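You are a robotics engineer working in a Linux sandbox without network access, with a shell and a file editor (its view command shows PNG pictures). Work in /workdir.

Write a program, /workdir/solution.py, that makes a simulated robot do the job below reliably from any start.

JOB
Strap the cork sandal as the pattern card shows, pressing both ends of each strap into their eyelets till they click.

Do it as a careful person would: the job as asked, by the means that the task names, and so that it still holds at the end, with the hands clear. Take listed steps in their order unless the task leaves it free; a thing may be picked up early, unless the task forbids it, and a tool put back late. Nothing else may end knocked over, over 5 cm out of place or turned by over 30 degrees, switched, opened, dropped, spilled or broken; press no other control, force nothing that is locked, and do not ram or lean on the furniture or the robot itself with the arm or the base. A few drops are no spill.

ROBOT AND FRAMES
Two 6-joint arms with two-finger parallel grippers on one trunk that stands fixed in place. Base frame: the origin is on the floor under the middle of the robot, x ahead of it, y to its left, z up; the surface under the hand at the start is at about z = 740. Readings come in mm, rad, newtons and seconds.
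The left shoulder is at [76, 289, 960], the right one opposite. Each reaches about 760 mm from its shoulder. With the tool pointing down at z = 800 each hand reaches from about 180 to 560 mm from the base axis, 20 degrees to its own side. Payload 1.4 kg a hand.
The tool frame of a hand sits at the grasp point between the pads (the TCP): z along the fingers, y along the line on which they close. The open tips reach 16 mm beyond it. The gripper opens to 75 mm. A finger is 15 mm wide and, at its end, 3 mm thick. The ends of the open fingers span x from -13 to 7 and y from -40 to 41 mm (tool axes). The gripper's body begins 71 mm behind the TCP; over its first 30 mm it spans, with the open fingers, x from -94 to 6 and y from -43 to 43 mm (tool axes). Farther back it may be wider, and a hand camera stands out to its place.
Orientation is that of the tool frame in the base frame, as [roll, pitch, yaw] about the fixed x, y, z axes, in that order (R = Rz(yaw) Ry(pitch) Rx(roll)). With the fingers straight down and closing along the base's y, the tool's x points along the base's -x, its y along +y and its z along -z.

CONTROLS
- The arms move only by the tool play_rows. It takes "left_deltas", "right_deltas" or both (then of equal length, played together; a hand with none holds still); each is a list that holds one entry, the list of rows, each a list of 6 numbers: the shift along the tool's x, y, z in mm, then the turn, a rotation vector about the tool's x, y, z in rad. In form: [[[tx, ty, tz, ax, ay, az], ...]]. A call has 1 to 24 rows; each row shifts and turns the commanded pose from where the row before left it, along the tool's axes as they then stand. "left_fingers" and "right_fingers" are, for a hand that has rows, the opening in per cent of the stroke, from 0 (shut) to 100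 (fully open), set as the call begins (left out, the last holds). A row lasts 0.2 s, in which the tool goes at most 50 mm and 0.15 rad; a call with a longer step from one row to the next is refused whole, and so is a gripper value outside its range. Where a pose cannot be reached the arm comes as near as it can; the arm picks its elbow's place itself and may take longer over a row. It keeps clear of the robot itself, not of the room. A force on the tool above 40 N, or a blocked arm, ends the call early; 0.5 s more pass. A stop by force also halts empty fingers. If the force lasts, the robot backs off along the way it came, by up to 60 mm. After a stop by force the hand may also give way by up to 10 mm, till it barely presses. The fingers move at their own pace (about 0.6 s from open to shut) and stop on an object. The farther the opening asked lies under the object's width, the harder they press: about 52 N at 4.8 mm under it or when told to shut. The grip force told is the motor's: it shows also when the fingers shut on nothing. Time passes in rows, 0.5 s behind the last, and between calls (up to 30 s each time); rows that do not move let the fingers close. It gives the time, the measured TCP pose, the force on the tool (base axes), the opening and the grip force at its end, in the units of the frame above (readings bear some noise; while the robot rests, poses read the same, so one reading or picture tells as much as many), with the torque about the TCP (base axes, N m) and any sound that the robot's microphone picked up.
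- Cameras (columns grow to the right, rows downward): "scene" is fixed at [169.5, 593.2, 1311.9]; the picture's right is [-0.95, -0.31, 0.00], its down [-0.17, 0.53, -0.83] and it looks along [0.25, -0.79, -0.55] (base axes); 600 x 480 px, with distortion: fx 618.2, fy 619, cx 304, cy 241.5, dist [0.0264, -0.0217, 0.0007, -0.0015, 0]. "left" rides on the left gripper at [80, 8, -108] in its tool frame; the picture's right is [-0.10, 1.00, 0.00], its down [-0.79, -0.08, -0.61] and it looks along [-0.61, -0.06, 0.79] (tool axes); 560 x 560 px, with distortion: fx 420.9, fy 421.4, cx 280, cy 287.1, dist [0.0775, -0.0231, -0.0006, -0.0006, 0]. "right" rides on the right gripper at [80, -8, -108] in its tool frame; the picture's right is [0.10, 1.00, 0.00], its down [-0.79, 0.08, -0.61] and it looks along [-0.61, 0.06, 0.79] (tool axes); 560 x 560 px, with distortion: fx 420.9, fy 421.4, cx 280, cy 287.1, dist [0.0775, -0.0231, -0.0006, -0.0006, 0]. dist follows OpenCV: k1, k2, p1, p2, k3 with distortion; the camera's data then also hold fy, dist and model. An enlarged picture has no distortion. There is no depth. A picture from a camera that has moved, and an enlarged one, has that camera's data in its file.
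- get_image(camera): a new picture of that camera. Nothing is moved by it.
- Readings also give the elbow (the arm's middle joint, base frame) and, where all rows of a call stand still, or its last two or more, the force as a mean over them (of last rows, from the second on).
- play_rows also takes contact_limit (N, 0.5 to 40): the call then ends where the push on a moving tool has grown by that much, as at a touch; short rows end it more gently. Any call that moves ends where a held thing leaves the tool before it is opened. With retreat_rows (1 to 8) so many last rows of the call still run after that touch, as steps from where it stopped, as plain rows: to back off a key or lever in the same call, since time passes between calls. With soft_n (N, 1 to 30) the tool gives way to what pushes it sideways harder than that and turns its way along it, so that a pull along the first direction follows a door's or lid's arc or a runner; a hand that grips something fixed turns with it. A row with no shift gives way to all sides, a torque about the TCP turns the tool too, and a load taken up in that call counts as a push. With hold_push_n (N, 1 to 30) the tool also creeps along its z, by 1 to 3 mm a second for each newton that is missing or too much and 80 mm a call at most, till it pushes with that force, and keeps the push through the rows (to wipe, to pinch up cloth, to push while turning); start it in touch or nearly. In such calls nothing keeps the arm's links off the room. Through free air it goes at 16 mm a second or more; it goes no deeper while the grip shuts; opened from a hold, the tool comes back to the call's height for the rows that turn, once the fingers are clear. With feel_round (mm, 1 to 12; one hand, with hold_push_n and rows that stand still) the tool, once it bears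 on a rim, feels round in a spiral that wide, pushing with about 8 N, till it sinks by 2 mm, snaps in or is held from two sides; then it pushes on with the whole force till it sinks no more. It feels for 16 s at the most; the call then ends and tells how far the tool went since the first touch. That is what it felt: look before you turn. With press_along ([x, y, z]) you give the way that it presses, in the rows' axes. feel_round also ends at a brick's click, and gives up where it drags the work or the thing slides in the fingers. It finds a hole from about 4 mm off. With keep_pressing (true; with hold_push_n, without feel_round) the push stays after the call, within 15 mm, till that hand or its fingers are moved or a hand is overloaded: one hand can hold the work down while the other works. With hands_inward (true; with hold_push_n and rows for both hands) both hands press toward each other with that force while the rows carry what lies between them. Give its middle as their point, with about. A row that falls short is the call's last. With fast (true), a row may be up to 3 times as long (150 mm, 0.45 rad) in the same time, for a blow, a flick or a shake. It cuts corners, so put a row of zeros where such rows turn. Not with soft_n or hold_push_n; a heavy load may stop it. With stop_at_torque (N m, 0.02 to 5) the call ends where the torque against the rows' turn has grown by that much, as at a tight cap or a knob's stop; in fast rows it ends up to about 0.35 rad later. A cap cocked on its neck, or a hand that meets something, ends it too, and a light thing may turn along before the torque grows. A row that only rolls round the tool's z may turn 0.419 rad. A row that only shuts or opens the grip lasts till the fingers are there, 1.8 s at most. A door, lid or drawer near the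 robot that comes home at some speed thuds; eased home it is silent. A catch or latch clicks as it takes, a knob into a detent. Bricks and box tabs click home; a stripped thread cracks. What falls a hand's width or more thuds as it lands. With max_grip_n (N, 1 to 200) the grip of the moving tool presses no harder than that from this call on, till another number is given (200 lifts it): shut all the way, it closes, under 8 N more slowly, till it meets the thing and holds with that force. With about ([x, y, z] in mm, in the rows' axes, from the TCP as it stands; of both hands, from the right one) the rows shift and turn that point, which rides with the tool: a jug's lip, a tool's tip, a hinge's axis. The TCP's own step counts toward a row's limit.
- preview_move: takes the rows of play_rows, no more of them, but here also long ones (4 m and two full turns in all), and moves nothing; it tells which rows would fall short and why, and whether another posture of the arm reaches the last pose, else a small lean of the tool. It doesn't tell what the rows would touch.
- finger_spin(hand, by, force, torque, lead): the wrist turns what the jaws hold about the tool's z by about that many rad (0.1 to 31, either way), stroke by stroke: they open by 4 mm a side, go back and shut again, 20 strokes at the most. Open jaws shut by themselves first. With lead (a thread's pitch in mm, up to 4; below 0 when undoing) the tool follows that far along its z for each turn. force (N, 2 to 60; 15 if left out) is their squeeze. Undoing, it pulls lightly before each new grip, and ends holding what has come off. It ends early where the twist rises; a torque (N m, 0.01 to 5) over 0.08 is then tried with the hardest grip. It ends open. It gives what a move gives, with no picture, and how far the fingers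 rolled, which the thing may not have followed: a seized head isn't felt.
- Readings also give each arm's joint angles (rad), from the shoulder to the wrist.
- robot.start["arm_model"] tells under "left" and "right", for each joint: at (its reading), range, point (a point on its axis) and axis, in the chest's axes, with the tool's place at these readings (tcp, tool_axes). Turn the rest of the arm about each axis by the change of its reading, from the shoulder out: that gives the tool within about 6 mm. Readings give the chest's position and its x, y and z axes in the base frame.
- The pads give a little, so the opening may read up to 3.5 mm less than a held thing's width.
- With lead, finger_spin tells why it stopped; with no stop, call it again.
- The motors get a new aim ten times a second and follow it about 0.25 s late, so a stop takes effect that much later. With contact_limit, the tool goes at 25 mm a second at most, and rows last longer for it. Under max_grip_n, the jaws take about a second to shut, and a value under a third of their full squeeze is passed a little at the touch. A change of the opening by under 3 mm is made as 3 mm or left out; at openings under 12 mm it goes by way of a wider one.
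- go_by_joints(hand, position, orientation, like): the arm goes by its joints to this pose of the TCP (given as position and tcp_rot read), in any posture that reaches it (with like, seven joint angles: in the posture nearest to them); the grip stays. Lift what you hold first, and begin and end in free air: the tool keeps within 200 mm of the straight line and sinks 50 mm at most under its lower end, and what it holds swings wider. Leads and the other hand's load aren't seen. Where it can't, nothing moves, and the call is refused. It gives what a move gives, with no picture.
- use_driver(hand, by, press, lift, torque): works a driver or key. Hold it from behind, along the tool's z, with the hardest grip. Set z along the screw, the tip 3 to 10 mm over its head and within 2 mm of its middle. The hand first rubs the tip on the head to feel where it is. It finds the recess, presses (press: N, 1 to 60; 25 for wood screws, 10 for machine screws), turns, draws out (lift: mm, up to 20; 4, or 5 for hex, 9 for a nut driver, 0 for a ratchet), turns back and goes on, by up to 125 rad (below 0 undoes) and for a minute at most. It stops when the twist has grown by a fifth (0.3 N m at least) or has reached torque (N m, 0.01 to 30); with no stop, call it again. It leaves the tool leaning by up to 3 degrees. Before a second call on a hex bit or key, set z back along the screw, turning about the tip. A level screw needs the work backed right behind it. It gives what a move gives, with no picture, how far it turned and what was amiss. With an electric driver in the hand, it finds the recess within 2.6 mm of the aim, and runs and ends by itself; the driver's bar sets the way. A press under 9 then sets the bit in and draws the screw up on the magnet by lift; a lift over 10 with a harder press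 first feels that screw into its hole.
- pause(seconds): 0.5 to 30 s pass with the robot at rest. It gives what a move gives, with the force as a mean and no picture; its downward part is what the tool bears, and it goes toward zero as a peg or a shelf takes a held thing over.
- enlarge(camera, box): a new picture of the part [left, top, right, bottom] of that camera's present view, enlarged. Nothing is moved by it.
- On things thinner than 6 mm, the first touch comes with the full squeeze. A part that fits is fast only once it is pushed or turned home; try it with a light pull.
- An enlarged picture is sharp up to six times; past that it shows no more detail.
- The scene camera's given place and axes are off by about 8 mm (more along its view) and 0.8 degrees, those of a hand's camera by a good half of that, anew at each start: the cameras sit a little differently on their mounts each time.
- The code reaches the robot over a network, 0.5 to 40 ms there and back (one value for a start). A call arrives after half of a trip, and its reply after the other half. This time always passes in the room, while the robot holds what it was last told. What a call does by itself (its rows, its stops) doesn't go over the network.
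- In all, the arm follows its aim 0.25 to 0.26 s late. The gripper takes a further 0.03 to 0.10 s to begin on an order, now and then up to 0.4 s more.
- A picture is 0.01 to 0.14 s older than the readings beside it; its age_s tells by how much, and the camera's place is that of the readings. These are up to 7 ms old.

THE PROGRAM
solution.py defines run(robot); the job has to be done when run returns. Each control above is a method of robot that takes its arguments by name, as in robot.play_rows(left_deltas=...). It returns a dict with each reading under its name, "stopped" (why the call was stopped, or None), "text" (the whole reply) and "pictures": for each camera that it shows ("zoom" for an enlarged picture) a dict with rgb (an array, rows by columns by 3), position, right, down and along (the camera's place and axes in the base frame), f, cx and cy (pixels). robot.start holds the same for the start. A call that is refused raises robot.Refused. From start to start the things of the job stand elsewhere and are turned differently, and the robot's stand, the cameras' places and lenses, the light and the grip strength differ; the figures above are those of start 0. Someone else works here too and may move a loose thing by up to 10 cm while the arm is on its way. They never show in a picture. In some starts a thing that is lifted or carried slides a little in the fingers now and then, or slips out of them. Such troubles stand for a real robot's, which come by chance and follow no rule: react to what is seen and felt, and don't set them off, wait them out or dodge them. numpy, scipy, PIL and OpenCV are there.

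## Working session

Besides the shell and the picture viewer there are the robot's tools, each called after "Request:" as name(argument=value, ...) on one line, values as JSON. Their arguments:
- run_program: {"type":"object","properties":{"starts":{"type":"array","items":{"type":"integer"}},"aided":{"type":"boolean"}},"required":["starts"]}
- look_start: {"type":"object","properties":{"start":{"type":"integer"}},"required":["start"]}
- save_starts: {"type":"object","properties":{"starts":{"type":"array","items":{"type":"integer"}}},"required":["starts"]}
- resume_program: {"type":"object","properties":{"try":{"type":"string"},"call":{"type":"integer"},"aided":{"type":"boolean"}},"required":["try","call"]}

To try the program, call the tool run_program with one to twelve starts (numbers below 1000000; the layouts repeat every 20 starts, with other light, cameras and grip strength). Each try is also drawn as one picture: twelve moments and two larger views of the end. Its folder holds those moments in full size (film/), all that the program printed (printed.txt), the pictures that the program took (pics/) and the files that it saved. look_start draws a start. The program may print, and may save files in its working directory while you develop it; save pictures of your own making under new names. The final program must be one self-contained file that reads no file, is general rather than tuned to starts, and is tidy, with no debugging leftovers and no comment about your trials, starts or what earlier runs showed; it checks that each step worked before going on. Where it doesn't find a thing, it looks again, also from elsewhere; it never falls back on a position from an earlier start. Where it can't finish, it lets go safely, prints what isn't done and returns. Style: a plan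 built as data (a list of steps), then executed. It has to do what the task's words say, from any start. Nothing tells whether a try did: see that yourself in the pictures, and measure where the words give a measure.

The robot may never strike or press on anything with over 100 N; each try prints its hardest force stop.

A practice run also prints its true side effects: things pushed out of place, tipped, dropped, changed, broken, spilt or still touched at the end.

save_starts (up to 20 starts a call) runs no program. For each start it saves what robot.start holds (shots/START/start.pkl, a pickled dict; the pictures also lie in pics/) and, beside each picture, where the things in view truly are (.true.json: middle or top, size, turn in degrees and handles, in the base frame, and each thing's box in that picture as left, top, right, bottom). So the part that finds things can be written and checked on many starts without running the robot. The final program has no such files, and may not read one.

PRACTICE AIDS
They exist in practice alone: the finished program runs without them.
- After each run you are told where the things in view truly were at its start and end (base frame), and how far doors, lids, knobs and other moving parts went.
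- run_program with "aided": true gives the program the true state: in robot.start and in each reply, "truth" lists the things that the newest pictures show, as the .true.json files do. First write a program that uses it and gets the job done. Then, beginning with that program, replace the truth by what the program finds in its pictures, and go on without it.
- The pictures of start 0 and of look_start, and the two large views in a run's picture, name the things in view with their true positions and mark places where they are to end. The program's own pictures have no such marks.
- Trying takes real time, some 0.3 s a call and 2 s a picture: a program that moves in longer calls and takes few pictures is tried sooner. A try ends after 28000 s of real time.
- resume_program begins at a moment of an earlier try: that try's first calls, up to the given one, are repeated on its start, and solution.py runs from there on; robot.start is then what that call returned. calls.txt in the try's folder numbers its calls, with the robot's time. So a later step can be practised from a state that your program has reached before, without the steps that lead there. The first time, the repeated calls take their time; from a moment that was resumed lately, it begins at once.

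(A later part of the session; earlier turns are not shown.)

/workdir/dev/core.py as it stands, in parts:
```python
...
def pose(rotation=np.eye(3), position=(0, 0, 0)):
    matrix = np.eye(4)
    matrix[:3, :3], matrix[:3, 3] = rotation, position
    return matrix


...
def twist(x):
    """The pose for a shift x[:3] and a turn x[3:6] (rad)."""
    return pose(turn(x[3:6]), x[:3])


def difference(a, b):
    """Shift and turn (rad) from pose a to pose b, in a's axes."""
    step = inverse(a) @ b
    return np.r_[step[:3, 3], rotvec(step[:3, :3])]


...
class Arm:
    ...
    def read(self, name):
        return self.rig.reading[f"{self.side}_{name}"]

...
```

Request:
run_program(starts=[0,2,19,9])

```text
start 0: the program ran to its end; ended at 17 s after 8 calls; force stops 0; side effects: none; picture: runs/013_start0/film.png
truly, at the start (base frame, mm): red strap middle [291.0, -170.0, 744.0]; red strap end middle [215.0, -192.0, 746.0], turned -73.0 degrees; red strap end middle [366.0, -147.0, 746.0], turned -73.0 degrees; white strap middle [290.0, 94.0, 744.0]; white strap end middle [203.0, 106.0, 746.0], turned -98.0 degrees; white strap end middle [378.0, 82.0, 746.0], turned -98.0 degrees; green strap middle [424.0, -238.0, 744.0]; green strap end middle [326.0, -235.0, 746.0], turned -92.0 degrees; green strap end middle [522.0, -240.0, 746.0], turned -92.0 degrees; black strap middle [317.0, 39.0, 743.0]; black strap end middle [211.0, 6.0, 746.0], turned -73.0 degrees; black strap end middle [422.0, 72.0, 746.0], turned -73.0 degrees; heel plate middle [324.0, 214.0, 759.0], turned 180.0 degrees; heel tip middle [246.0, 214.0, 762.0], turned 180.0 degrees; block heel middle [399.0, 214.0, 764.0], turned 180.0 degrees; cork sandal sole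 middle [335.0, -69.0, 760.0], turned 0.0 degrees
truly, at the end (base frame, mm): red strap middle [291.0, -170.0, 744.0]; red strap end middle [215.0, -192.0, 746.0], turned -73.0 degrees; red strap end middle [366.0, -147.0, 746.0], turned -73.0 degrees; white strap middle [290.0, 94.0, 744.0]; white strap end middle [203.0, 106.0, 746.0], turned -98.0 degrees; white strap end middle [378.0, 82.0, 746.0], turned -98.0 degrees; green strap middle [424.0, -238.0, 744.0]; green strap end middle [326.0, -235.0, 746.0], turned -92.0 degrees; green strap end middle [522.0, -240.0, 746.0], turned -92.0 degrees; black strap middle [317.0, 39.0, 743.0]; black strap end middle [211.0, 6.0, 746.0], turned -73.0 degrees; black strap end middle [422.0, 72.0, 746.0], turned -73.0 degrees; cork sandal sole middle [335.0, -69.0, 760.0], turned 0.0 degrees; pattern card middle [559.0, -20.0, 860.0], turned -92.0 degrees; heel plate middle [324.0, 214.0, 759.0], turned 180.0 degrees; block heel middle [399.0, 214.0, 764.0], turned 180.0 degrees
[332.6  -70.78 772.  ]
Traceback (most recent call last):
  File "solution.py", line 590, in run
    calibrate(arm); print(arm.side, len(arm.sole_sights), arm.errors/arm.SPREAD, inverse(twist(arm.errors[17:])@arm.base)[:3,3], robot.n, rig.reading['t'], time.process_time())
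    ~~~~~~~~~^^^^^
  File "solution.py", line 529, in calibrate
    visit(arm, chosen.pop(0))
    ~~~~~^^^^^^^^^^^^^^^^^^^^
  File "solution.py", line 516, in visit
    arm.move(arm.tool(q), tries=1)
    ~~~~~~~~^^^^^^^^^^^^^^^^^^^^^^
  File "solution.py", line 381, in move
    self.rig.move({self: target}, **options)
    ~~~~~~~~~~~~~^^^^^^^^^^^^^^^^^^^^^^^^^^^
  File "solution.py", line 424, in move
    raise Trouble("a hand fell short of its pose")
<run_path>.Trouble: a hand fell short of its pose

start 2: the program ran to its end; ended at 16 s after 8 calls; force stops 0; side effects: none; picture: runs/013_start2/film.png
truly, at the start (base frame, mm): red strap middle [509.0, -245.0, 744.0]; red strap end middle [430.0, -241.0, 746.0], turned -93.0 degrees; red strap end middle [588.0, -249.0, 746.0], turned -93.0 degrees; white strap middle [476.0, 90.0, 744.0]; white strap end middle [388.0, 89.0, 746.0], turned -89.0 degrees; white strap end middle [564.0, 93.0, 746.0], turned -89.0 degrees; green strap middle [450.0, -327.0, 744.0]; green strap end middle [359.0, -364.0, 746.0], turned -68.0 degrees; green strap end middle [540.0, -289.0, 746.0], turned -68.0 degrees; black strap middle [479.0, 18.0, 743.0]; black strap end middle [369.0, 18.0, 746.0], turned -90.0 degrees; black strap end middle [590.0, 19.0, 746.0], turned -90.0 degrees; unsoled court shoe middle [475.0, 371.0, 830.0], turned -180.0 degrees; stretcher handle middle [300.0, -538.0, 766.0], turned 90.0 degrees; leather sole middle [475.0, 495.0, 782.0], turned -180.0 degrees; spindle rest middle [300.0, -640.0, 752.0], turned -90.0 degrees
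truly, at the end (base frame, mm): red strap middle [509.0, -245.0, 744.0]; red strap end middle [430.0, -241.0, 746.0], turned -93.0 degrees; red strap end middle [588.0, -249.0, 746.0], turned -93.0 degrees; white strap middle [476.0, 90.0, 744.0]; white strap end middle [564.0, 93.0, 746.0], turned -89.0 degrees; green strap middle [450.0, -327.0, 744.0]; green strap end middle [359.0, -364.0, 746.0], turned -68.0 degrees; green strap end middle [540.0, -289.0, 746.0], turned -68.0 degrees; black strap middle [479.0, 18.0, 743.0]; black strap end middle [369.0, 18.0, 746.0], turned -90.0 degrees; black strap end middle [590.0, 19.0, 746.0], turned -90.0 degrees; cork sandal sole middle [485.0, -119.0, 760.0], turned 0.0 degrees; heel tip middle [396.0, 164.0, 762.0], turned 180.0 degrees; heel plate middle [474.0, 164.0, 759.0], turned 180.0 degrees; pattern card middle [714.0, -117.0, 860.0], turned -92.0 degrees; stretcher handle middle [300.0, -538.0, 766.0], turned 90.0 degrees
[ 496.4  -112.81  772.  ]
Traceback (most recent call last):
  File "solution.py", line 590, in run
    calibrate(arm); print(arm.side, len(arm.sole_sights), arm.errors/arm.SPREAD, inverse(twist(arm.errors[17:])@arm.base)[:3,3], robot.n, rig.reading['t'], time.process_time())
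    ~~~~~~~~~^^^^^
  File "solution.py", line 529, in calibrate
    visit(arm, chosen.pop(0))
    ~~~~~^^^^^^^^^^^^^^^^^^^^
  File "solution.py", line 516, in visit
    arm.move(arm.tool(q), tries=1)
    ~~~~~~~~^^^^^^^^^^^^^^^^^^^^^^
  File "solution.py", line 381, in move
    self.rig.move({self: target}, **options)
    ~~~~~~~~~~~~~^^^^^^^^^^^^^^^^^^^^^^^^^^^
  File "solution.py", line 424, in move
    raise Trouble("a hand fell short of its pose")
<run_path>.Trouble: a hand fell short of its pose

start 19: the program ran to its end; ended at 22 s after 12 calls; force stops 0; side effects: none; picture: runs/013_start19/film.png
truly, at the start (base frame, mm): red strap middle [428.0, -234.0, 744.0]; red strap end middle [350.0, -247.0, 746.0], turned -80.0 degrees; red strap end middle [505.0, -220.0, 746.0], turned -80.0 degrees; white strap middle [446.0, 51.0, 744.0]; white strap end middle [359.0, 40.0, 746.0], turned -83.0 degrees; white strap end middle [533.0, 63.0, 746.0], turned -83.0 degrees; green strap middle [452.0, -315.0, 744.0]; green strap end middle [360.0, -349.0, 746.0], turned -70.0 degrees; green strap end middle [544.0, -281.0, 746.0], turned -70.0 degrees; black strap middle [413.0, -15.0, 743.0]; black strap end middle [306.0, -44.0, 746.0], turned -75.0 degrees; black strap end middle [520.0, 14.0, 746.0], turned -75.0 degrees; cork sandal sole middle [435.0, -119.0, 760.0], turned 0.0 degrees; heel tip middle [346.0, 164.0, 762.0], turned 180.0 degrees; heel plate middle [424.0, 164.0, 759.0], turned 180.0 degrees; cork filler middle [357.0, 252.0, 759.0], turned -180.0 degrees
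truly, at the end (base frame, mm): red strap middle [428.0, -234.0, 744.0]; red strap end middle [350.0, -247.0, 746.0], turned -80.0 degrees; red strap end middle [505.0, -220.0, 746.0], turned -80.0 degrees; white strap middle [446.0, 51.0, 744.0]; white strap end middle [359.0, 40.0, 746.0], turned -83.0 degrees; white strap end middle [533.0, 63.0, 746.0], turned -83.0 degrees; green strap middle [452.0, -315.0, 744.0]; green strap end middle [360.0, -349.0, 746.0], turned -70.0 degrees; green strap end middle [544.0, -281.0, 746.0], turned -70.0 degrees; black strap middle [413.0, -15.0, 743.0]; black strap end middle [306.0, -44.0, 746.0], turned -75.0 degrees; black strap end middle [520.0, 14.0, 746.0], turned -75.0 degrees; cork sandal sole middle [435.0, -119.0, 760.0], turned 0.0 degrees; stretcher handle middle [250.0, -538.0, 766.0], turned 90.0 degrees; heel tip middle [346.0, 164.0, 762.0], turned 180.0 degrees; heel block middle [470.0, -480.0, 762.0], turned -90.0 degrees
[ 432.57 -134.37  772.  ]
Traceback (most recent call last):
  File "solution.py", line 590, in run
    calibrate(arm); print(arm.side, len(arm.sole_sights), arm.errors/arm.SPREAD, inverse(twist(arm.errors[17:])@arm.base)[:3,3], robot.n, rig.reading['t'], time.process_time())
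    ~~~~~~~~~^^^^^
  File "solution.py", line 529, in calibrate
    visit(arm, chosen.pop(0))
    ~~~~~^^^^^^^^^^^^^^^^^^^^
  File "solution.py", line 516, in visit
    arm.move(arm.tool(q), tries=1)
    ~~~~~~~~^^^^^^^^^^^^^^^^^^^^^^
  File "solution.py", line 381, in move
    self.rig.move({self: target}, **options)
    ~~~~~~~~~~~~~^^^^^^^^^^^^^^^^^^^^^^^^^^^
  File "solution.py", line 424, in move
    raise Trouble("a hand fell short of its pose")
<run_path>.Trouble: a hand fell short of its pose

start 9: the program ran to its end; ended at 80 s after 52 calls; force stops 0; side effects: none; picture: runs/013_start9/film.png
truly, at the start (base frame, mm): red strap middle [425.0, -52.0, 744.0]; red strap end middle [346.0, -63.0, 746.0], turned -82.0 degrees; red strap end middle [503.0, -41.0, 746.0], turned -82.0 degrees; white strap middle [408.0, 228.0, 744.0]; white strap end middle [322.0, 208.0, 746.0], turned -77.0 degrees; white strap end middle [494.0, 248.0, 746.0], turned -77.0 degrees; green strap middle [437.0, -161.0, 744.0]; green strap end middle [340.0, -177.0, 746.0], turned -80.0 degrees; green strap end middle [533.0, -144.0, 746.0], turned -80.0 degrees; black strap middle [426.0, 159.0, 743.0]; black strap end middle [315.0, 153.0, 746.0], turned -87.0 degrees; black strap end middle [536.0, 165.0, 746.0], turned -87.0 degrees; heel tip middle [346.0, 314.0, 762.0], turned 180.0 degrees; heel plate middle [424.0, 314.0, 759.0], turned 180.0 degrees; cork sandal sole middle [435.0, 31.0, 760.0], turned 0.0 degrees; cork filler middle [357.0, 402.0, 759.0], turned -180.0 degrees
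truly, at the end (base frame, mm): red strap middle [425.0, -52.0, 744.0]; red strap end middle [346.0, -63.0, 746.0], turned -82.0 degrees; red strap end middle [503.0, -41.0, 746.0], turned -82.0 degrees; white strap middle [408.0, 228.0, 744.0]; white strap end middle [322.0, 208.0, 746.0], turned -77.0 degrees; white strap end middle [494.0, 248.0, 746.0], turned -77.0 degrees; green strap middle [437.0, -161.0, 744.0]; green strap end middle [340.0, -177.0, 746.0], turned -80.0 degrees; green strap end middle [533.0, -144.0, 746.0], turned -80.0 degrees; black strap middle [426.0, 159.0, 743.0]; black strap end middle [315.0, 153.0, 746.0], turned -87.0 degrees; black strap end middle [536.0, 165.0, 746.0], turned -87.0 degrees; heel tip middle [346.0, 314.0, 762.0], turned 180.0 degrees; heel plate middle [424.0, 314.0, 759.0], turned 180.0 degrees; cork filler middle [357.0, 402.0, 759.0], turned -180.0 degrees; parts board middle [425.0, 362.0, 752.0], turned -90.0 degrees
[453.88  29.62 772.  ]
left 10 [-0.04 -0.15  0.02 -0.63 -0.26 -2.22  0.54  0.35  0.24  1.84  1.34  0.77 -0.03 -0.34  0.47 -0.67 -0.24  0.57 -0.1   0.04  0.59 -0.7  -0.17] [439.6   32.26 771.78] 24 36.1 9.478111243
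right 10 [-0.51  0.04 -0.09 -0.3  -1.17 -0.21  0.76 -0.01 -0.02  1.48  0.14  0.05  0.41 -2.08  0.15  0.35  0.23  0.58 -0.12 -0.01 -0.86 -0.81 -0.15] [439.39  32.86 772.24] 50 75.2 14.79289684
```

```bash
cd /workdir && cat > dev/trk.py <<'EOF'
import pickle,sys
exec(open('dev/core.py').read())
np.set_printoptions(precision=2,suppress=True,linewidth=200)
L=pickle.load(open(sys.argv[1]+'/log.pkl','rb')); last=L[0][2]
P=lambda o,h:pose(Rotation.from_euler('xyz',o[h+'_tcp_rot']).as_matrix(),o[h+'_position'])
cmd={h:P(last,h) for h in('left','right')}
lo,hi=(int(sys.argv[2]),int(sys.argv[3])) if len(sys.argv)>2 else (0,9999)
for i,(n,k,o) in enumerate(L):
    if n!='play_rows': continue
    for h in('left','right'):
        if h+'_deltas' in k:
            for r in k[h+'_deltas'][0]: cmd[h]=cmd[h]@twist(np.array(r))
            d=difference(cmd[h],P(o,h))
            if lo<=i<=hi: print(i,h[0],len(k[h+'_deltas'][0]),o['t'],o[h+'_position'],'err',cmd[h][:3,:3]@d[:3],np.degrees(d[3:]),np.delete(o[h+'_joint angles'],2),o[h+'_force'],o[h+'_grip_width'],o['stopped'] or '')
EOF
python3 dev/trk.py runs/013_start0; python3 dev/trk.py runs/013_start2;python3 dev/trk.py runs/013_start19
```

```text
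1 l 6 5.7 [291.1, 270.5, 969.7] err [ 1.1  0.5 -0.3] [-0.38  0.38 -0.37] [ 0.12 -0.14  1.98  1.13  1.6   0.13] [4.7, -1.3, 1.4] 75.0 
1 r 6 5.7 [288.4, -269.4, 970.4] err [-1.6  0.6  0.4] [0.16 0.43 0.37] [ 0.13 -0.14  1.98  1.14  1.59  0.13] [3.4, 0.6, 2.8] 75.0 
2 l 9 8.4 [295.5, 17.0, 907.3] err [0.42 2.36 0.83] [-0.27  0.19 -0.03] [0.73 0.27 1.85 0.7  1.28 0.19] [-3.4, 3.0, -0.1] 75.0 
4 l 8 11.2 [254.4, 17.4, 881.4] err [-1.26  0.88 -0.93] [ 0.39  0.48 -0.28] [ 1.1   0.03  2.29  0.25  1.8  -0.18] [3.1, -4.9, 0.0] 75.0 
6 l 10 14.3 [394.0, 35.0, 884.6] err [2.77 1.8  1.03] [-0.49  0.21 -0.27] [ 0.53  0.77  1.18  1.26  0.96 -1.16] [2.0, -0.8, 0.9] 75.0 
8 l 12 17.1 [320.6, -44.3, 848.0] err [ 40.11  43.02 -14.64] [ 17.42 -14.1   -7.1 ] [ 1.1   0.9   1.12  1.22  1.81 -0.93] [-3.2, 9.1, 0.5] 75.0 
1 l 8 6.1 [288.2, 270.6, 968.6] err [-1.8   0.59 -1.4 ] [0.28 0.2  0.09] [ 0.12 -0.15  1.99  1.13  1.58  0.11] [2.9, -0.6, 1.7] 75.0 
1 r 8 6.1 [289.8, -268.3, 971.2] err [-0.2   1.69  1.2 ] [-0.15  0.32 -0.32] [ 0.13 -0.14  1.98  1.14  1.59  0.12] [-5.0, -1.4, -2.3] 75.0 
2 l 11 9.1 [436.4, -8.8, 880.0] err [-0.88  0.95 -1.38] [-0.25 -0.06 -0.23] [0.58 0.57 1.56 0.46 1.26 0.05] [-5.3, 3.8, -0.5] 75.0 
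4 l 6 11.3 [431.8, -95.9, 853.2] err [ 0.75 -0.83  1.69] [ 0.52 -0.11  0.2 ] [0.93 0.89 1.12 0.65 1.97 0.12] [-6.8, 8.8, -1.2] 75.0 
6 l 8 13.9 [379.3, -82.1, 878.8] err [ 0.43  1.37 -0.12] [-0.33  0.12  0.45] [0.91 0.54 1.62 0.44 1.89 0.99] [4.2, -5.5, 0.1] 75.0 
8 l 5 15.6 [381.6, -134.1, 883.4] err [ 0.9  13.2   1.91] [3.37 3.85 6.82] [1.01 0.81 1.13 0.86 2.06 1.47] [-4.2, 9.2, -0.6] 75.0 
1 l 7 5.8 [289.5, 273.5, 967.7] err [-0.5  3.5 -2.3] [-0.11  0.32 -0.09] [ 0.11 -0.14  1.99  1.13  1.59  0.11] [4.2, -1.0, 3.2] 75.0 
1 r 7 5.8 [289.2, -268.7, 969.8] err [-0.8  1.3 -0.2] [-0.03  0.37  0.37] [ 0.13 -0.14  1.98  1.14  1.59  0.13] [3.2, 1.6, 2.2] 75.0 
2 l 11 8.8 [370.6, -32.4, 883.3] err [-1.64  2.11 -0.58] [-0.23  0.14  0.03] [0.71 0.43 1.77 0.36 1.32 0.15] [2.4, -2.4, 0.7] 75.0 
4 l 8 11.5 [392.4, -105.4, 863.8] err [0.17 2.72 0.68] [ 1.15 -1.6  -3.6 ] [ 0.97  0.87  1.07  0.81  1.78 -0.29] [-4.9, 8.1, -0.9] 75.0 
6 l 8 14.1 [469.7, -27.9, 893.2] err [ 0.41  8.45 -1.66] [-0.89 -2.4  -2.22] [ 0.6   1.05  0.59  1.33  1.09 -1.22] [-0.7, 1.0, 1.6] 75.0 
8 l 16 18.3 [393.4, -76.1, 914.9] err [-0.42  6.45 -2.52] [ 2.45  0.7  -1.87] [0.7  0.92 0.8  1.21 1.29 0.7 ] [1.5, -0.7, -0.9] 75.0 
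10 l 6 20.5 [317.2, -103.9, 880.9] err [0.25 3.02 0.77] [ 0.53  1.35 -2.88] [1.05 0.48 1.69 0.46 1.94 1.11] [4.2, -6.5, 0.4] 75.0 
12 l 5 22.3 [319.4, -148.6, 884.3] err [ 4.69 20.5   6.81] [4.78 6.93 7.09] [1.13 0.72 1.26 0.83 2.08 1.51] [-2.2, 7.5, -1.8] 75.0 
```

```bash
cd /workdir && ls dev dev/src runs && cat dev/b.sh && cat dev/src/a_head.py
```

```text
dev:
am0.py
b.sh
ba.pkl
ba2.pkl
cal0.py
core.py
e1.py
e2.py
e3.py
e4.py
e5.py
e6.py
e7.py
e8.py
kin.py
lay.pkl
lib0.py
mont.py
p0.py
src
t1.py
t10.py
t11.py
t12.py
t13.py
t14.py
t2.py
t3.py
t4.py
t5.py
t6.py
t7.py
t8.py
t9.py
trk.py
v0.py

dev/src:
a_head.py
b_view.py
c_see.py
d_rig.py
dbg.py
e_cal.py
x1.py

runs:
002_start0
003_start0
004_start0
005_start0
005_start5
006_start0
007_start0
008_start0
009_start0
010_start0
011_start0
012_start0
013_start0
013_start19
013_start2
013_start9
#!/bin/bash
cd /workdir/dev/src; cat [a-h]_*.py > ../core.py; if [ $# -gt 0 ]; then cat ../core.py dbg.py "$@" > ../../solution.py; else cp ../core.py ../../solution.py; fi; python3 -m py_compile ../../solution.py; wc -l ../../solution.py
"""Straps a cork sandal as its pattern card shows.

Each hand first learns from pictures of the sole where its camera and fingertips truly are. Then, strap
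by strap, one hand picks an end off the table and turns it pin down, the other takes the end that now
hangs free, and each presses its pin into an eyelet until it snaps.

Lengths are in mm and angles, where not said otherwise, in degrees. Poses are 4 x 4 matrices in the sole's
frame: origin in the middle of its top face, x to the toe, y to the left, z up.
"""
import itertools

import cv2
import numpy as np
from scipy.interpolate import CubicSpline
from scipy.ndimage import gaussian_filter1d, map_coordinates
from scipy.optimize import least_squares
from scipy.spatial.transform import Rotation

# The pattern card: colour, then the eyelets (row 1 is at the toe) in the order in which they are filled.
PATTERN = [("red", "2R", "1L"), ("white", "2L", "1R"), ("green", "3R", "3L"), ("black", "4L", "4R")]

# The sole: its eyelets, and the y of its two edges at stations that lie closer towards heel and toe.
EYELETS = {name: np.array([x, y, 0.0]) for name, (x, y) in {
    "1L": (73.8, 34.1), "1R": (73.8, -30.8), "2L": (29.5, 31.1), "2R": (29.5, -34.1),
    "3L": (-14.8, 16.0), "3R": (-14.8, -25.7), "4L": (-68.9, 19.9), "4R": (-68.9, -22.1)}.items()}
SOLE_LENGTH = 246.0
SOLE_EDGES = [
    [8.6, 13.1, 20.1, 25.5, 29.2, 31.1, 30.6, 29.1, 27.2, 26.3, 31.4,
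     38.4, 43.9, 45.3, 44.8, 42.0, 37.0, 31.1, 24.5, 17.0, 12.8],
    [-9.6, -14.7, -22.0, -27.4, -31.1, -33.0, -32.6, -33.0, -34.9, -36.0, -39.5,
     -43.2, -45.2, -44.0, -41.5, -37.1, -30.7, -23.8, -16.4, -8.9, -3.2]]
TABLE = -32.0            # the table's height below the sole's top
TABLE_IN_BASE = 740.0    # and above the floor

UP = np.array([0.0, 0.0, 1.0])


class Trouble(Exception):
    """A step did not work."""


# ---------------------------------------------------------------------------------------------- geometry

def unit(v):
    return v / np.linalg.norm(v, axis=-1, keepdims=True)


def turn(vector):
    return cv2.Rodrigues(np.array(vector, float))[0]


def rotvec(matrix):
    return Rotation.from_matrix(matrix).as_rotvec()


def pose(rotation=np.eye(3), position=(0, 0, 0)):
    matrix = np.eye(4)
    matrix[:3, :3], matrix[:3, 3] = rotation, position
    return matrix


def inverse(frame):
    return pose(frame[:3, :3].T, -frame[:3, :3].T @ frame[:3, 3])


def apply(frame, points):
    return np.asarray(points, float) @ frame[:3, :3].T + frame[:3, 3]


def shifted(frame, shift):
    return pose(position=shift) @ frame


def twist(x):
    """The pose for a shift x[:3] and a turn x[3:6] (rad)."""
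    return pose(turn(x[3:6]), x[:3])


def difference(a, b):
    """Shift and turn (rad) from pose a to pose b, in a's axes."""
    step = inverse(a) @ b
    return np.r_[step[:3, 3], rotvec(step[:3, :3])]


def angle_about(axis, a, b):
    """The turn (rad) about an axis that brings direction a to direction b."""
    return np.arctan2(axis @ np.cross(a, b), a @ b - (a @ axis) * (b @ axis))


def level(heading):
    return np.array([np.cos(np.radians(heading)), np.sin(np.radians(heading)), 0.0])


def heading_of(v):
    return np.degrees(np.arctan2(v[1], v[0]))


def facing(heading, tilt, roll=0.0):
    """Tool axes with the camera opposite to the heading; a tilt below 0 points the fingers towards it."""
    heading, tilt, roll = np.radians([heading, tilt, roll])
    return turn(heading * UP) @ np.diag([-1.0, 1, -1]) @ turn([0, tilt, 0]) @ turn([roll, 0, 0])


def placing(rotation, tool_point, target):
    """The tool pose with these axes that brings a point of the tool to the target."""
    return pose(rotation, target - rotation @ np.asarray(tool_point, float))


class Chain:
    """Kinematics of an arm as its motors read it: a turntable, three pitch joints, a yaw and a roll joint."""

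    def __init__(self, start, side):
        model = start["arm_model"][side]
        chest = pose(np.array(start["chest axes"], float).T, start["chest position"])
        used = [i for i, (low, high) in enumerate(model["range"]) if high > low]
        self.rest = np.array(model["at"])[used]
        self.limits = np.array(model["range"])[used]
        self.points = apply(chest, np.array(model["point"])[used])
        self.axes = unit(np.array(model["axis"])[used] @ chest[:3, :3].T)
        self.tool = chest @ pose(Rotation.from_matrix(np.array(model["tool_axes"]).T).as_matrix(), model["tcp"])
        self.wrist = self.points[5] + self.axes[5] * ((self.points[4] - self.points[5]) @ self.axes[5])

    def forward(self, q):
        """The tool's pose in the base frame, and a point on and the direction of each joint's axis."""
        frame, points, axes = np.eye(4), [], []
        for point, axis, angle in zip(self.points, self.axes, q - self.rest):
            points.append(apply(frame, point))
            axes.append(frame[:3, :3] @ axis)
            rotation = turn(axis * angle)
            frame = frame @ pose(rotation, point - rotation @ point)
        return frame @ self.tool, np.array(points), np.array(axes)

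    def jacobian(self, q):
        """Tool shift (m) and turn (rad) for each joint's turn (rad)."""
        tool, points, axes = self.forward(q)
        return np.vstack([np.cross(axes, tool[:3, 3] - points).T / 1000, axes.T])

    def solve(self, target):
        """The joint angles for a tool pose, or None if the arm is too short for it."""
        (foot, shoulder, elbow, forearm, _, _), (upright, pitch, _, _, yaw, roll) = self.points, self.axes
        motion = target @ inverse(self.tool)
        wrist = apply(motion, self.wrist)
        swing = angle_about(upright, self.wrist - foot, wrist - foot)
        back = turn(-swing * upright)
        wrist, rotation = foot + back @ (wrist - foot), back @ motion[:3, :3]
        aim = rotation @ roll
        sense = np.sign(np.cross(yaw, roll) @ pitch)
        veer = sense * (np.arcsin(np.clip(aim @ pitch, -1, 1)) - np.arcsin(roll @ pitch))
        dip = angle_about(pitch, turn(veer * yaw) @ roll, aim)
        spin = rotvec((turn(dip * pitch) @ turn(veer * yaw)).T @ rotation) @ roll
        span = wrist - turn(dip * pitch) @ (self.wrist - forearm) - shoulder
        upper, lower = elbow - shoulder, forearm - elbow
        cosine = (span @ span - upper @ upper - lower @ lower) / (2 * np.linalg.norm(upper) * np.linalg.norm(lower))
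        if abs(cosine) > 1:
            return None
        bend = np.arccos(cosine) - angle_about(pitch, upper, lower)
        lift = angle_about(pitch, upper + turn(bend * pitch) @ lower, span)
        q = self.rest + [swing, lift, bend, dip - lift - bend, veer, spin]
        middle = self.limits.mean(axis=1)
        return (q - middle + np.pi) % (2 * np.pi) - np.pi + middle

    def margin(self, q):
        """How far (rad) a posture keeps from the joint limits and from a stretched elbow."""
        if q is None:
            return -1.0
        stretched = self.rest[2] - angle_about(self.axes[1], *np.diff(self.points[1:4], axis=0))
        return min((q - self.limits[:, 0]).min(), (self.limits[:, 1] - q).min(), (q[2] - stretched) / 3)
```

```bash
cd /workdir && cat dev/src/b_view.py dev/src/c_see.py dev/src/d_rig.py
```

```text
# ------------------------------------------------------------------------------------------------ vision

class View:
    """A picture and the pose of its camera (axes: right, down, along)."""

    def __init__(self, picture, frame):
        self.rgb = picture["rgb"].astype(np.float32)
        self.frame = frame
        self.focal = np.array([picture["f"], picture.get("fy", picture["f"])])
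        self.centre = np.array([picture["cx"], picture["cy"]])
        self.dist = picture.get("dist", np.zeros(5))

    def project(self, points, frame=None):
        local = apply(inverse(self.frame if frame is None else frame), points)
        x, y = np.moveaxis(local[..., :2] / np.maximum(local[..., 2:], 1.0), -1, 0)
        k1, k2, p1, p2, k3 = self.dist
        r = np.minimum(x * x + y * y, 1.5)
        gain = 1 + r * (k1 + r * (k2 + r * k3))
        return self.centre + self.focal * np.stack([x * gain + 2 * p1 * x * y + p2 * (r + 2 * x * x),
                                                    y * gain + 2 * p2 * x * y + p1 * (r + 2 * y * y)], axis=-1)

    def scale(self, point):
        """Pixels per mm at a point."""
        return self.focal[0] / apply(inverse(self.frame), point)[2]

    def shows(self, points, border=2):
        pixels = self.project(points)
        return ((pixels > border) & (pixels < np.array(self.rgb.shape[1::-1]) - 1 - border)).all(axis=-1)

    def plan(self, xs, ys, z):
        """The picture laid on a level plane (rows go with x, columns with y), and where it has data."""
        points = np.stack(np.broadcast_arrays(xs[:, None], ys[None, :], z), axis=-1)
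        pixels = self.project(points).astype(np.float32)
        return cv2.remap(self.rgb, pixels, None, cv2.INTER_LINEAR), self.shows(points)


def sample(image, pixels):
    return map_coordinates(image, [pixels[..., 1], pixels[..., 0]], order=1, cval=np.nan)


def sole_outline(count=150):
    """Evenly spaced points round the sole's top face, and their outward normals."""
    stations, fine = np.linspace(0, np.pi, len(SOLE_EDGES[0])), np.linspace(0, np.pi, 200)
    left, right = (np.c_[-SOLE_LENGTH / 2 * np.cos(fine), CubicSpline(stations, edge)(fine), 0 * fine]
                   for edge in SOLE_EDGES)
    loop = np.vstack([left, right[::-1], left[:1]])
    run = np.r_[0, np.cumsum(np.linalg.norm(np.diff(loop, axis=0), axis=1))]
    points = np.stack([np.interp(np.linspace(0, run[-1], count, endpoint=False), run, c) for c in loop.T], axis=1)
    return points, unit(np.cross(UP, np.roll(points, -1, axis=0) - np.roll(points, 1, axis=0)))


OUTLINE, OUTWARD = sole_outline()


def cork(rgb):
    """A channel in which the cork stands out from jig, table and fingers."""
    return rgb[..., 0] - 0.5 * rgb[..., 2]


def search_sole(view, reach, turns):
    """Finds the outline within reach of the origin, a little stretched if need be; gives the camera's pose."""
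    step, half = 2.0, 72
    span = np.arange(-half - int(reach / step), half + int(reach / step) + 1) * step
    image, known = view.plan(span, span, 0.0)
    image = cv2.GaussianBlur(cork(image), (0, 0), 1.0)
    slope = np.stack(np.gradient(image), axis=-1)
    slope *= (cv2.erode(known.astype(np.uint8), np.ones((7, 7))) / (np.linalg.norm(slope, axis=-1) + 4))[..., None]
    best = (-np.inf, None)
    for angle, long, wide in itertools.product(turns, (0.88, 0.94, 1, 1.06, 1.12), (0.92, 1, 1.08)):
        shape = turn(np.radians(angle) * UP) @ np.diag([long, wide, 1])
        points = OUTLINE @ shape.T
        stencil = np.zeros((2 * half + 1, 2 * half + 1, 2), np.float32)
        stencil[tuple(np.rint(points[:, :2] / step).astype(int).T + half)] = -(OUTWARD @ shape.T)[:, :2]
        _, score, _, (column, row) = cv2.minMaxLoc(cv2.matchTemplate(slope.astype(np.float32), stencil, cv2.TM_CCORR))
        if score > best[0]:
            best = (score, points + [span[row + half], span[column + half], 0], angle)
    _, points, angle = best
    pixels = view.project(points)
    guess = inverse(pose(turn(np.radians(angle) * UP), points.mean(axis=0) - OUTLINE.mean(axis=0))) @ view.frame

    def misfit(x):
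        return np.r_[(view.project(OUTLINE, twist(x) @ guess) - pixels).ravel(), x[:3] / 3, x[3:] * 100]

    return twist(least_squares(misfit, np.zeros(6)).x) @ guess


def strongest_drop(profiles, offsets):
    """Where along each profile the value falls fastest, and how fast (per pixel)."""
    pitch = offsets[1] - offsets[0]
    whole = np.isfinite(profiles).all(axis=1)
    drop = -gaussian_filter1d(np.nan_to_num(profiles), 2, axis=1, order=1, mode="nearest") / pitch
    peak = np.clip(drop.argmax(axis=1), 1, len(offsets) - 2)
    before, top, after = (drop[np.arange(len(drop)), peak + k] for k in (-1, 0, 1))
    place = offsets[peak] + pitch * np.clip((after - before) / (2 * (2 * top - before - after) + 1e-9), -1, 1)
    return place, top * whole * (top >= np.maximum(before, after))


def fit_sole(view, frame):
    """Fits the camera's pose to the sole's edge. Gives it, its covariance and the share of the edge that fits."""
    image = cv2.GaussianBlur(cork(view.rgb), (0, 0), 0.6)
    for reach in (10, 6, 4, 3):
        pixels = view.project(OUTLINE, frame)
        normal = unit(np.roll(pixels, -1, axis=0) - np.roll(pixels, 1, axis=0)) @ [[0, 1], [-1, 0]]
        normal *= np.sign(np.sum(normal * (view.project(OUTLINE + OUTWARD, frame) - pixels), axis=1))[:, None]
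        offsets = np.arange(-reach, reach + 0.01, 0.25)
        place, strength = strongest_drop(sample(image, pixels[:, None] + normal[:, None] * offsets[:, None]), offsets)
        edge, seen = pixels + normal * place[:, None], strength > 4
        if seen.sum() < 30:
            return frame, None, 0.0

        def misfit(x):
            return np.sum((view.project(OUTLINE, frame @ twist(x)) - edge) * normal, axis=1)[seen]

        fit = least_squares(misfit, np.zeros(6), loss="cauchy", f_scale=reach / 7, x_scale=[1] * 3 + [0.005] * 3)
        frame = frame @ twist(fit.x)
    covariance = np.linalg.inv(fit.jac.T @ fit.jac + 1e-6 * np.eye(6))
    return frame, covariance, np.sum(np.abs(fit.fun) < 0.7) / len(OUTLINE)


def find_fingertip(view, tip):
    return view.project(tip)


# ------------------------------------------------------------------------------------------------- robot

TIP = np.array([7.0, 0.0, 16.0])    # midway between the fingertips' corners on the camera's side, in tool axes
STROKE = 75.0
HAND_CORNERS = np.array([[7, 40, 16], [7, -40, 16], [-94, 43, -71], [-94, -43, -71],
                         [108, 22, -104], [108, -22, -104], [72, 22, -98], [72, -22, -98]], float)


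def given_frame(picture):
    """A camera's pose in the base frame as the robot tells it."""
    axes = np.array([picture["right"], picture["down"], picture["along"]], float).T
    return pose(Rotation.from_matrix(axes).as_matrix(), picture["position"])


class Arm:
    """An arm and its camera, with a model of how their true poses differ from what the motors read."""

    # Joint offsets (rad), sag of the joints (rad for each m of lever), the camera's mount, the sole's place.
    SPREAD = np.r_[[0.04] * 6, [0.02, 0.02, 0.02, 0.05, 0.05], [5] * 3, [0.008] * 3, 25, 25, 8, 0.01, 0.01, 0.05]

    def __init__(self, rig, side):
        self.rig, self.side = rig, side
        self.sign = 1 if side == "left" else -1
        self.chain = Chain(rig.reading, side)
        self.lens = rig.reading["pictures"][side]
        self.mount = inverse(self.read_pose()) @ given_frame(self.lens)
        self.base = np.eye(4)
        self.errors = np.zeros(len(self.SPREAD))
        self.sole_sights, self.tip_sights = [], []

    def read(self, name):
        return self.rig.reading[f"{self.side}_{name}"]

    def read_pose(self):
        return pose(Rotation.from_euler("xyz", self.read("tcp_rot")).as_matrix(), self.read("position"))

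    def joints(self):
        q = self.chain.solve(self.read_pose())
        return np.delete(self.read("joint angles"), 2) if q is None else q

    def slack(self, q, errors):
        """How far each joint truly stands from its reading."""
        tool, points, axes = self.chain.forward(q)
        levers = np.sum(axes * np.cross(UP, apply(tool, [-20, 0, -110]) - points), axis=1) / 1000
        elbow = axes[1] @ np.cross(UP, points[2] - points[1]) / 1000
        return errors[:6] + np.r_[0, errors[6] * elbow + errors[7] * levers[1], errors[8:11] * levers[2:5], 0]

    def tool(self, q=None, errors=None):
        q, errors = self.joints() if q is None else q, self.errors if errors is None else errors
        return twist(errors[17:]) @ self.base @ self.chain.forward(q + self.slack(q, errors))[0]

    def eye(self, errors=None):
        """The camera's pose in the tool's frame."""
        return self.mount @ twist((self.errors if errors is None else errors)[11:17])

    def solve(self, target):
        q = self.chain.solve(inverse(twist(self.errors[17:]) @ self.base) @ target)
        return None if q is None else q - self.slack(q, self.errors)

    def margin(self, target):
        return self.chain.margin(self.solve(target))

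    def learn(self):
        """Fits the error model to all sights of the sole and of the fingertips."""
        def misfit(errors):
            eye = self.eye(errors)
            parts = [weight @ difference(seen, self.tool(q, errors) @ eye) for q, seen, weight in self.sole_sights]
            parts += [(view.project(point, eye) - pixel) / view.scale(point) / 0.1
                      for view, point, pixel in self.tip_sights]
            return np.concatenate(parts + [errors / self.SPREAD])

        self.errors = least_squares(misfit, self.errors, x_scale=self.SPREAD, loss="soft_l1", f_scale=3,
                                    ftol=1e-4).x

    def view(self):
        picture = self.rig.robot.get_image(camera=self.side)["pictures"][self.side]
        return View(picture, self.tool() @ self.eye())

    def zoom(self, point, radius):
        """An enlarged view of all that lies within a radius of a point."""
        wide = View(self.lens, self.tool() @ self.eye())
        size = np.array(wide.rgb.shape[1::-1])
        half = np.clip(radius * wide.scale(point), 47, size.min() / 2)
        middle = np.clip(wide.project(point), half, size - half)
        box = [int(v) for v in np.r_[middle - half, middle + half]]
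        return View(self.rig.robot.enlarge(camera=self.side, box=box)["pictures"]["zoom"], wide.frame)

    def move(self, target, **options):
        self.rig.move({self: target}, **options)

    def fingers(self, opening, rest=4):
        """Sets the opening (mm) and gives the one that is reached."""
        self.rig.play({self: np.zeros((rest, 6))}, {self: opening})
        return self.read("grip_width")


class Rig:
    """The robot and its latest readings."""

    def __init__(self, robot):
        self.robot, self.reading = robot, robot.start
        self.left, self.right = Arm(self, "left"), Arm(self, "right")

    def other(self, arm):
        return self.left if arm is self.right else self.right

    def play(self, rows, openings=None):
        for first in range(0, len(next(iter(rows.values()))), 24):
            order = {f"{arm.side}_deltas": [part[first:first + 24].tolist()] for arm, part in rows.items()}
            order.update({f"{arm.side}_fingers": 100 * gap / STROKE for arm, gap in (openings or {}).items()})
            self.reading = self.robot.play_rows(**order)
            if self.reading["stopped"]:
                raise Trouble(self.reading["stopped"])

    def move(self, targets, openings=None, step=35.0, within=4.0, tries=2):
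        """Brings tools to their targets together, and corrects what the soft joints leave."""
        for _ in range(tries):
            goals = {arm: arm.solve(target) for arm, target in targets.items()}
            if min(arm.chain.margin(goal) for arm, goal in goals.items()) < 0:
                raise Trouble("a pose is out of reach")
            for count in itertools.count(1):
                rows = {arm: rows_along(arm.chain, arm.joints(), goal, count) for arm, goal in goals.items()}
                if all(np.linalg.norm(part.reshape(-1, 2, 3) / [[step], [0.12]], axis=2).max() <= 1
                       for part in rows.values()):
                    break
            self.play(rows, openings)
            left = [difference(arm.tool(), target) for arm, target in targets.items()]
            miss = max(np.linalg.norm(d[:3]) + 30 * np.linalg.norm(d[3:]) for d in left)
            if miss < within:
                break
        if miss > 12:
            raise Trouble("a hand fell short of its pose")


def rows_along(chain, start, goal, count):
    """Rows from one posture to another: in a straight line where the tool turns little, else joint by joint."""
    first = chain.forward(start)[0]
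    whole = difference(first, chain.forward(goal)[0])
    shares = np.linspace(0, 1, count + 1)
    if np.linalg.norm(whole[3:]) < 0.35:
        way = [first @ twist(share * whole) for share in shares]
    else:
        way = [chain.forward(start + share * (goal - start))[0] for share in shares]
    return np.array([difference(a, b) for a, b in zip(way, way[1:])])
```

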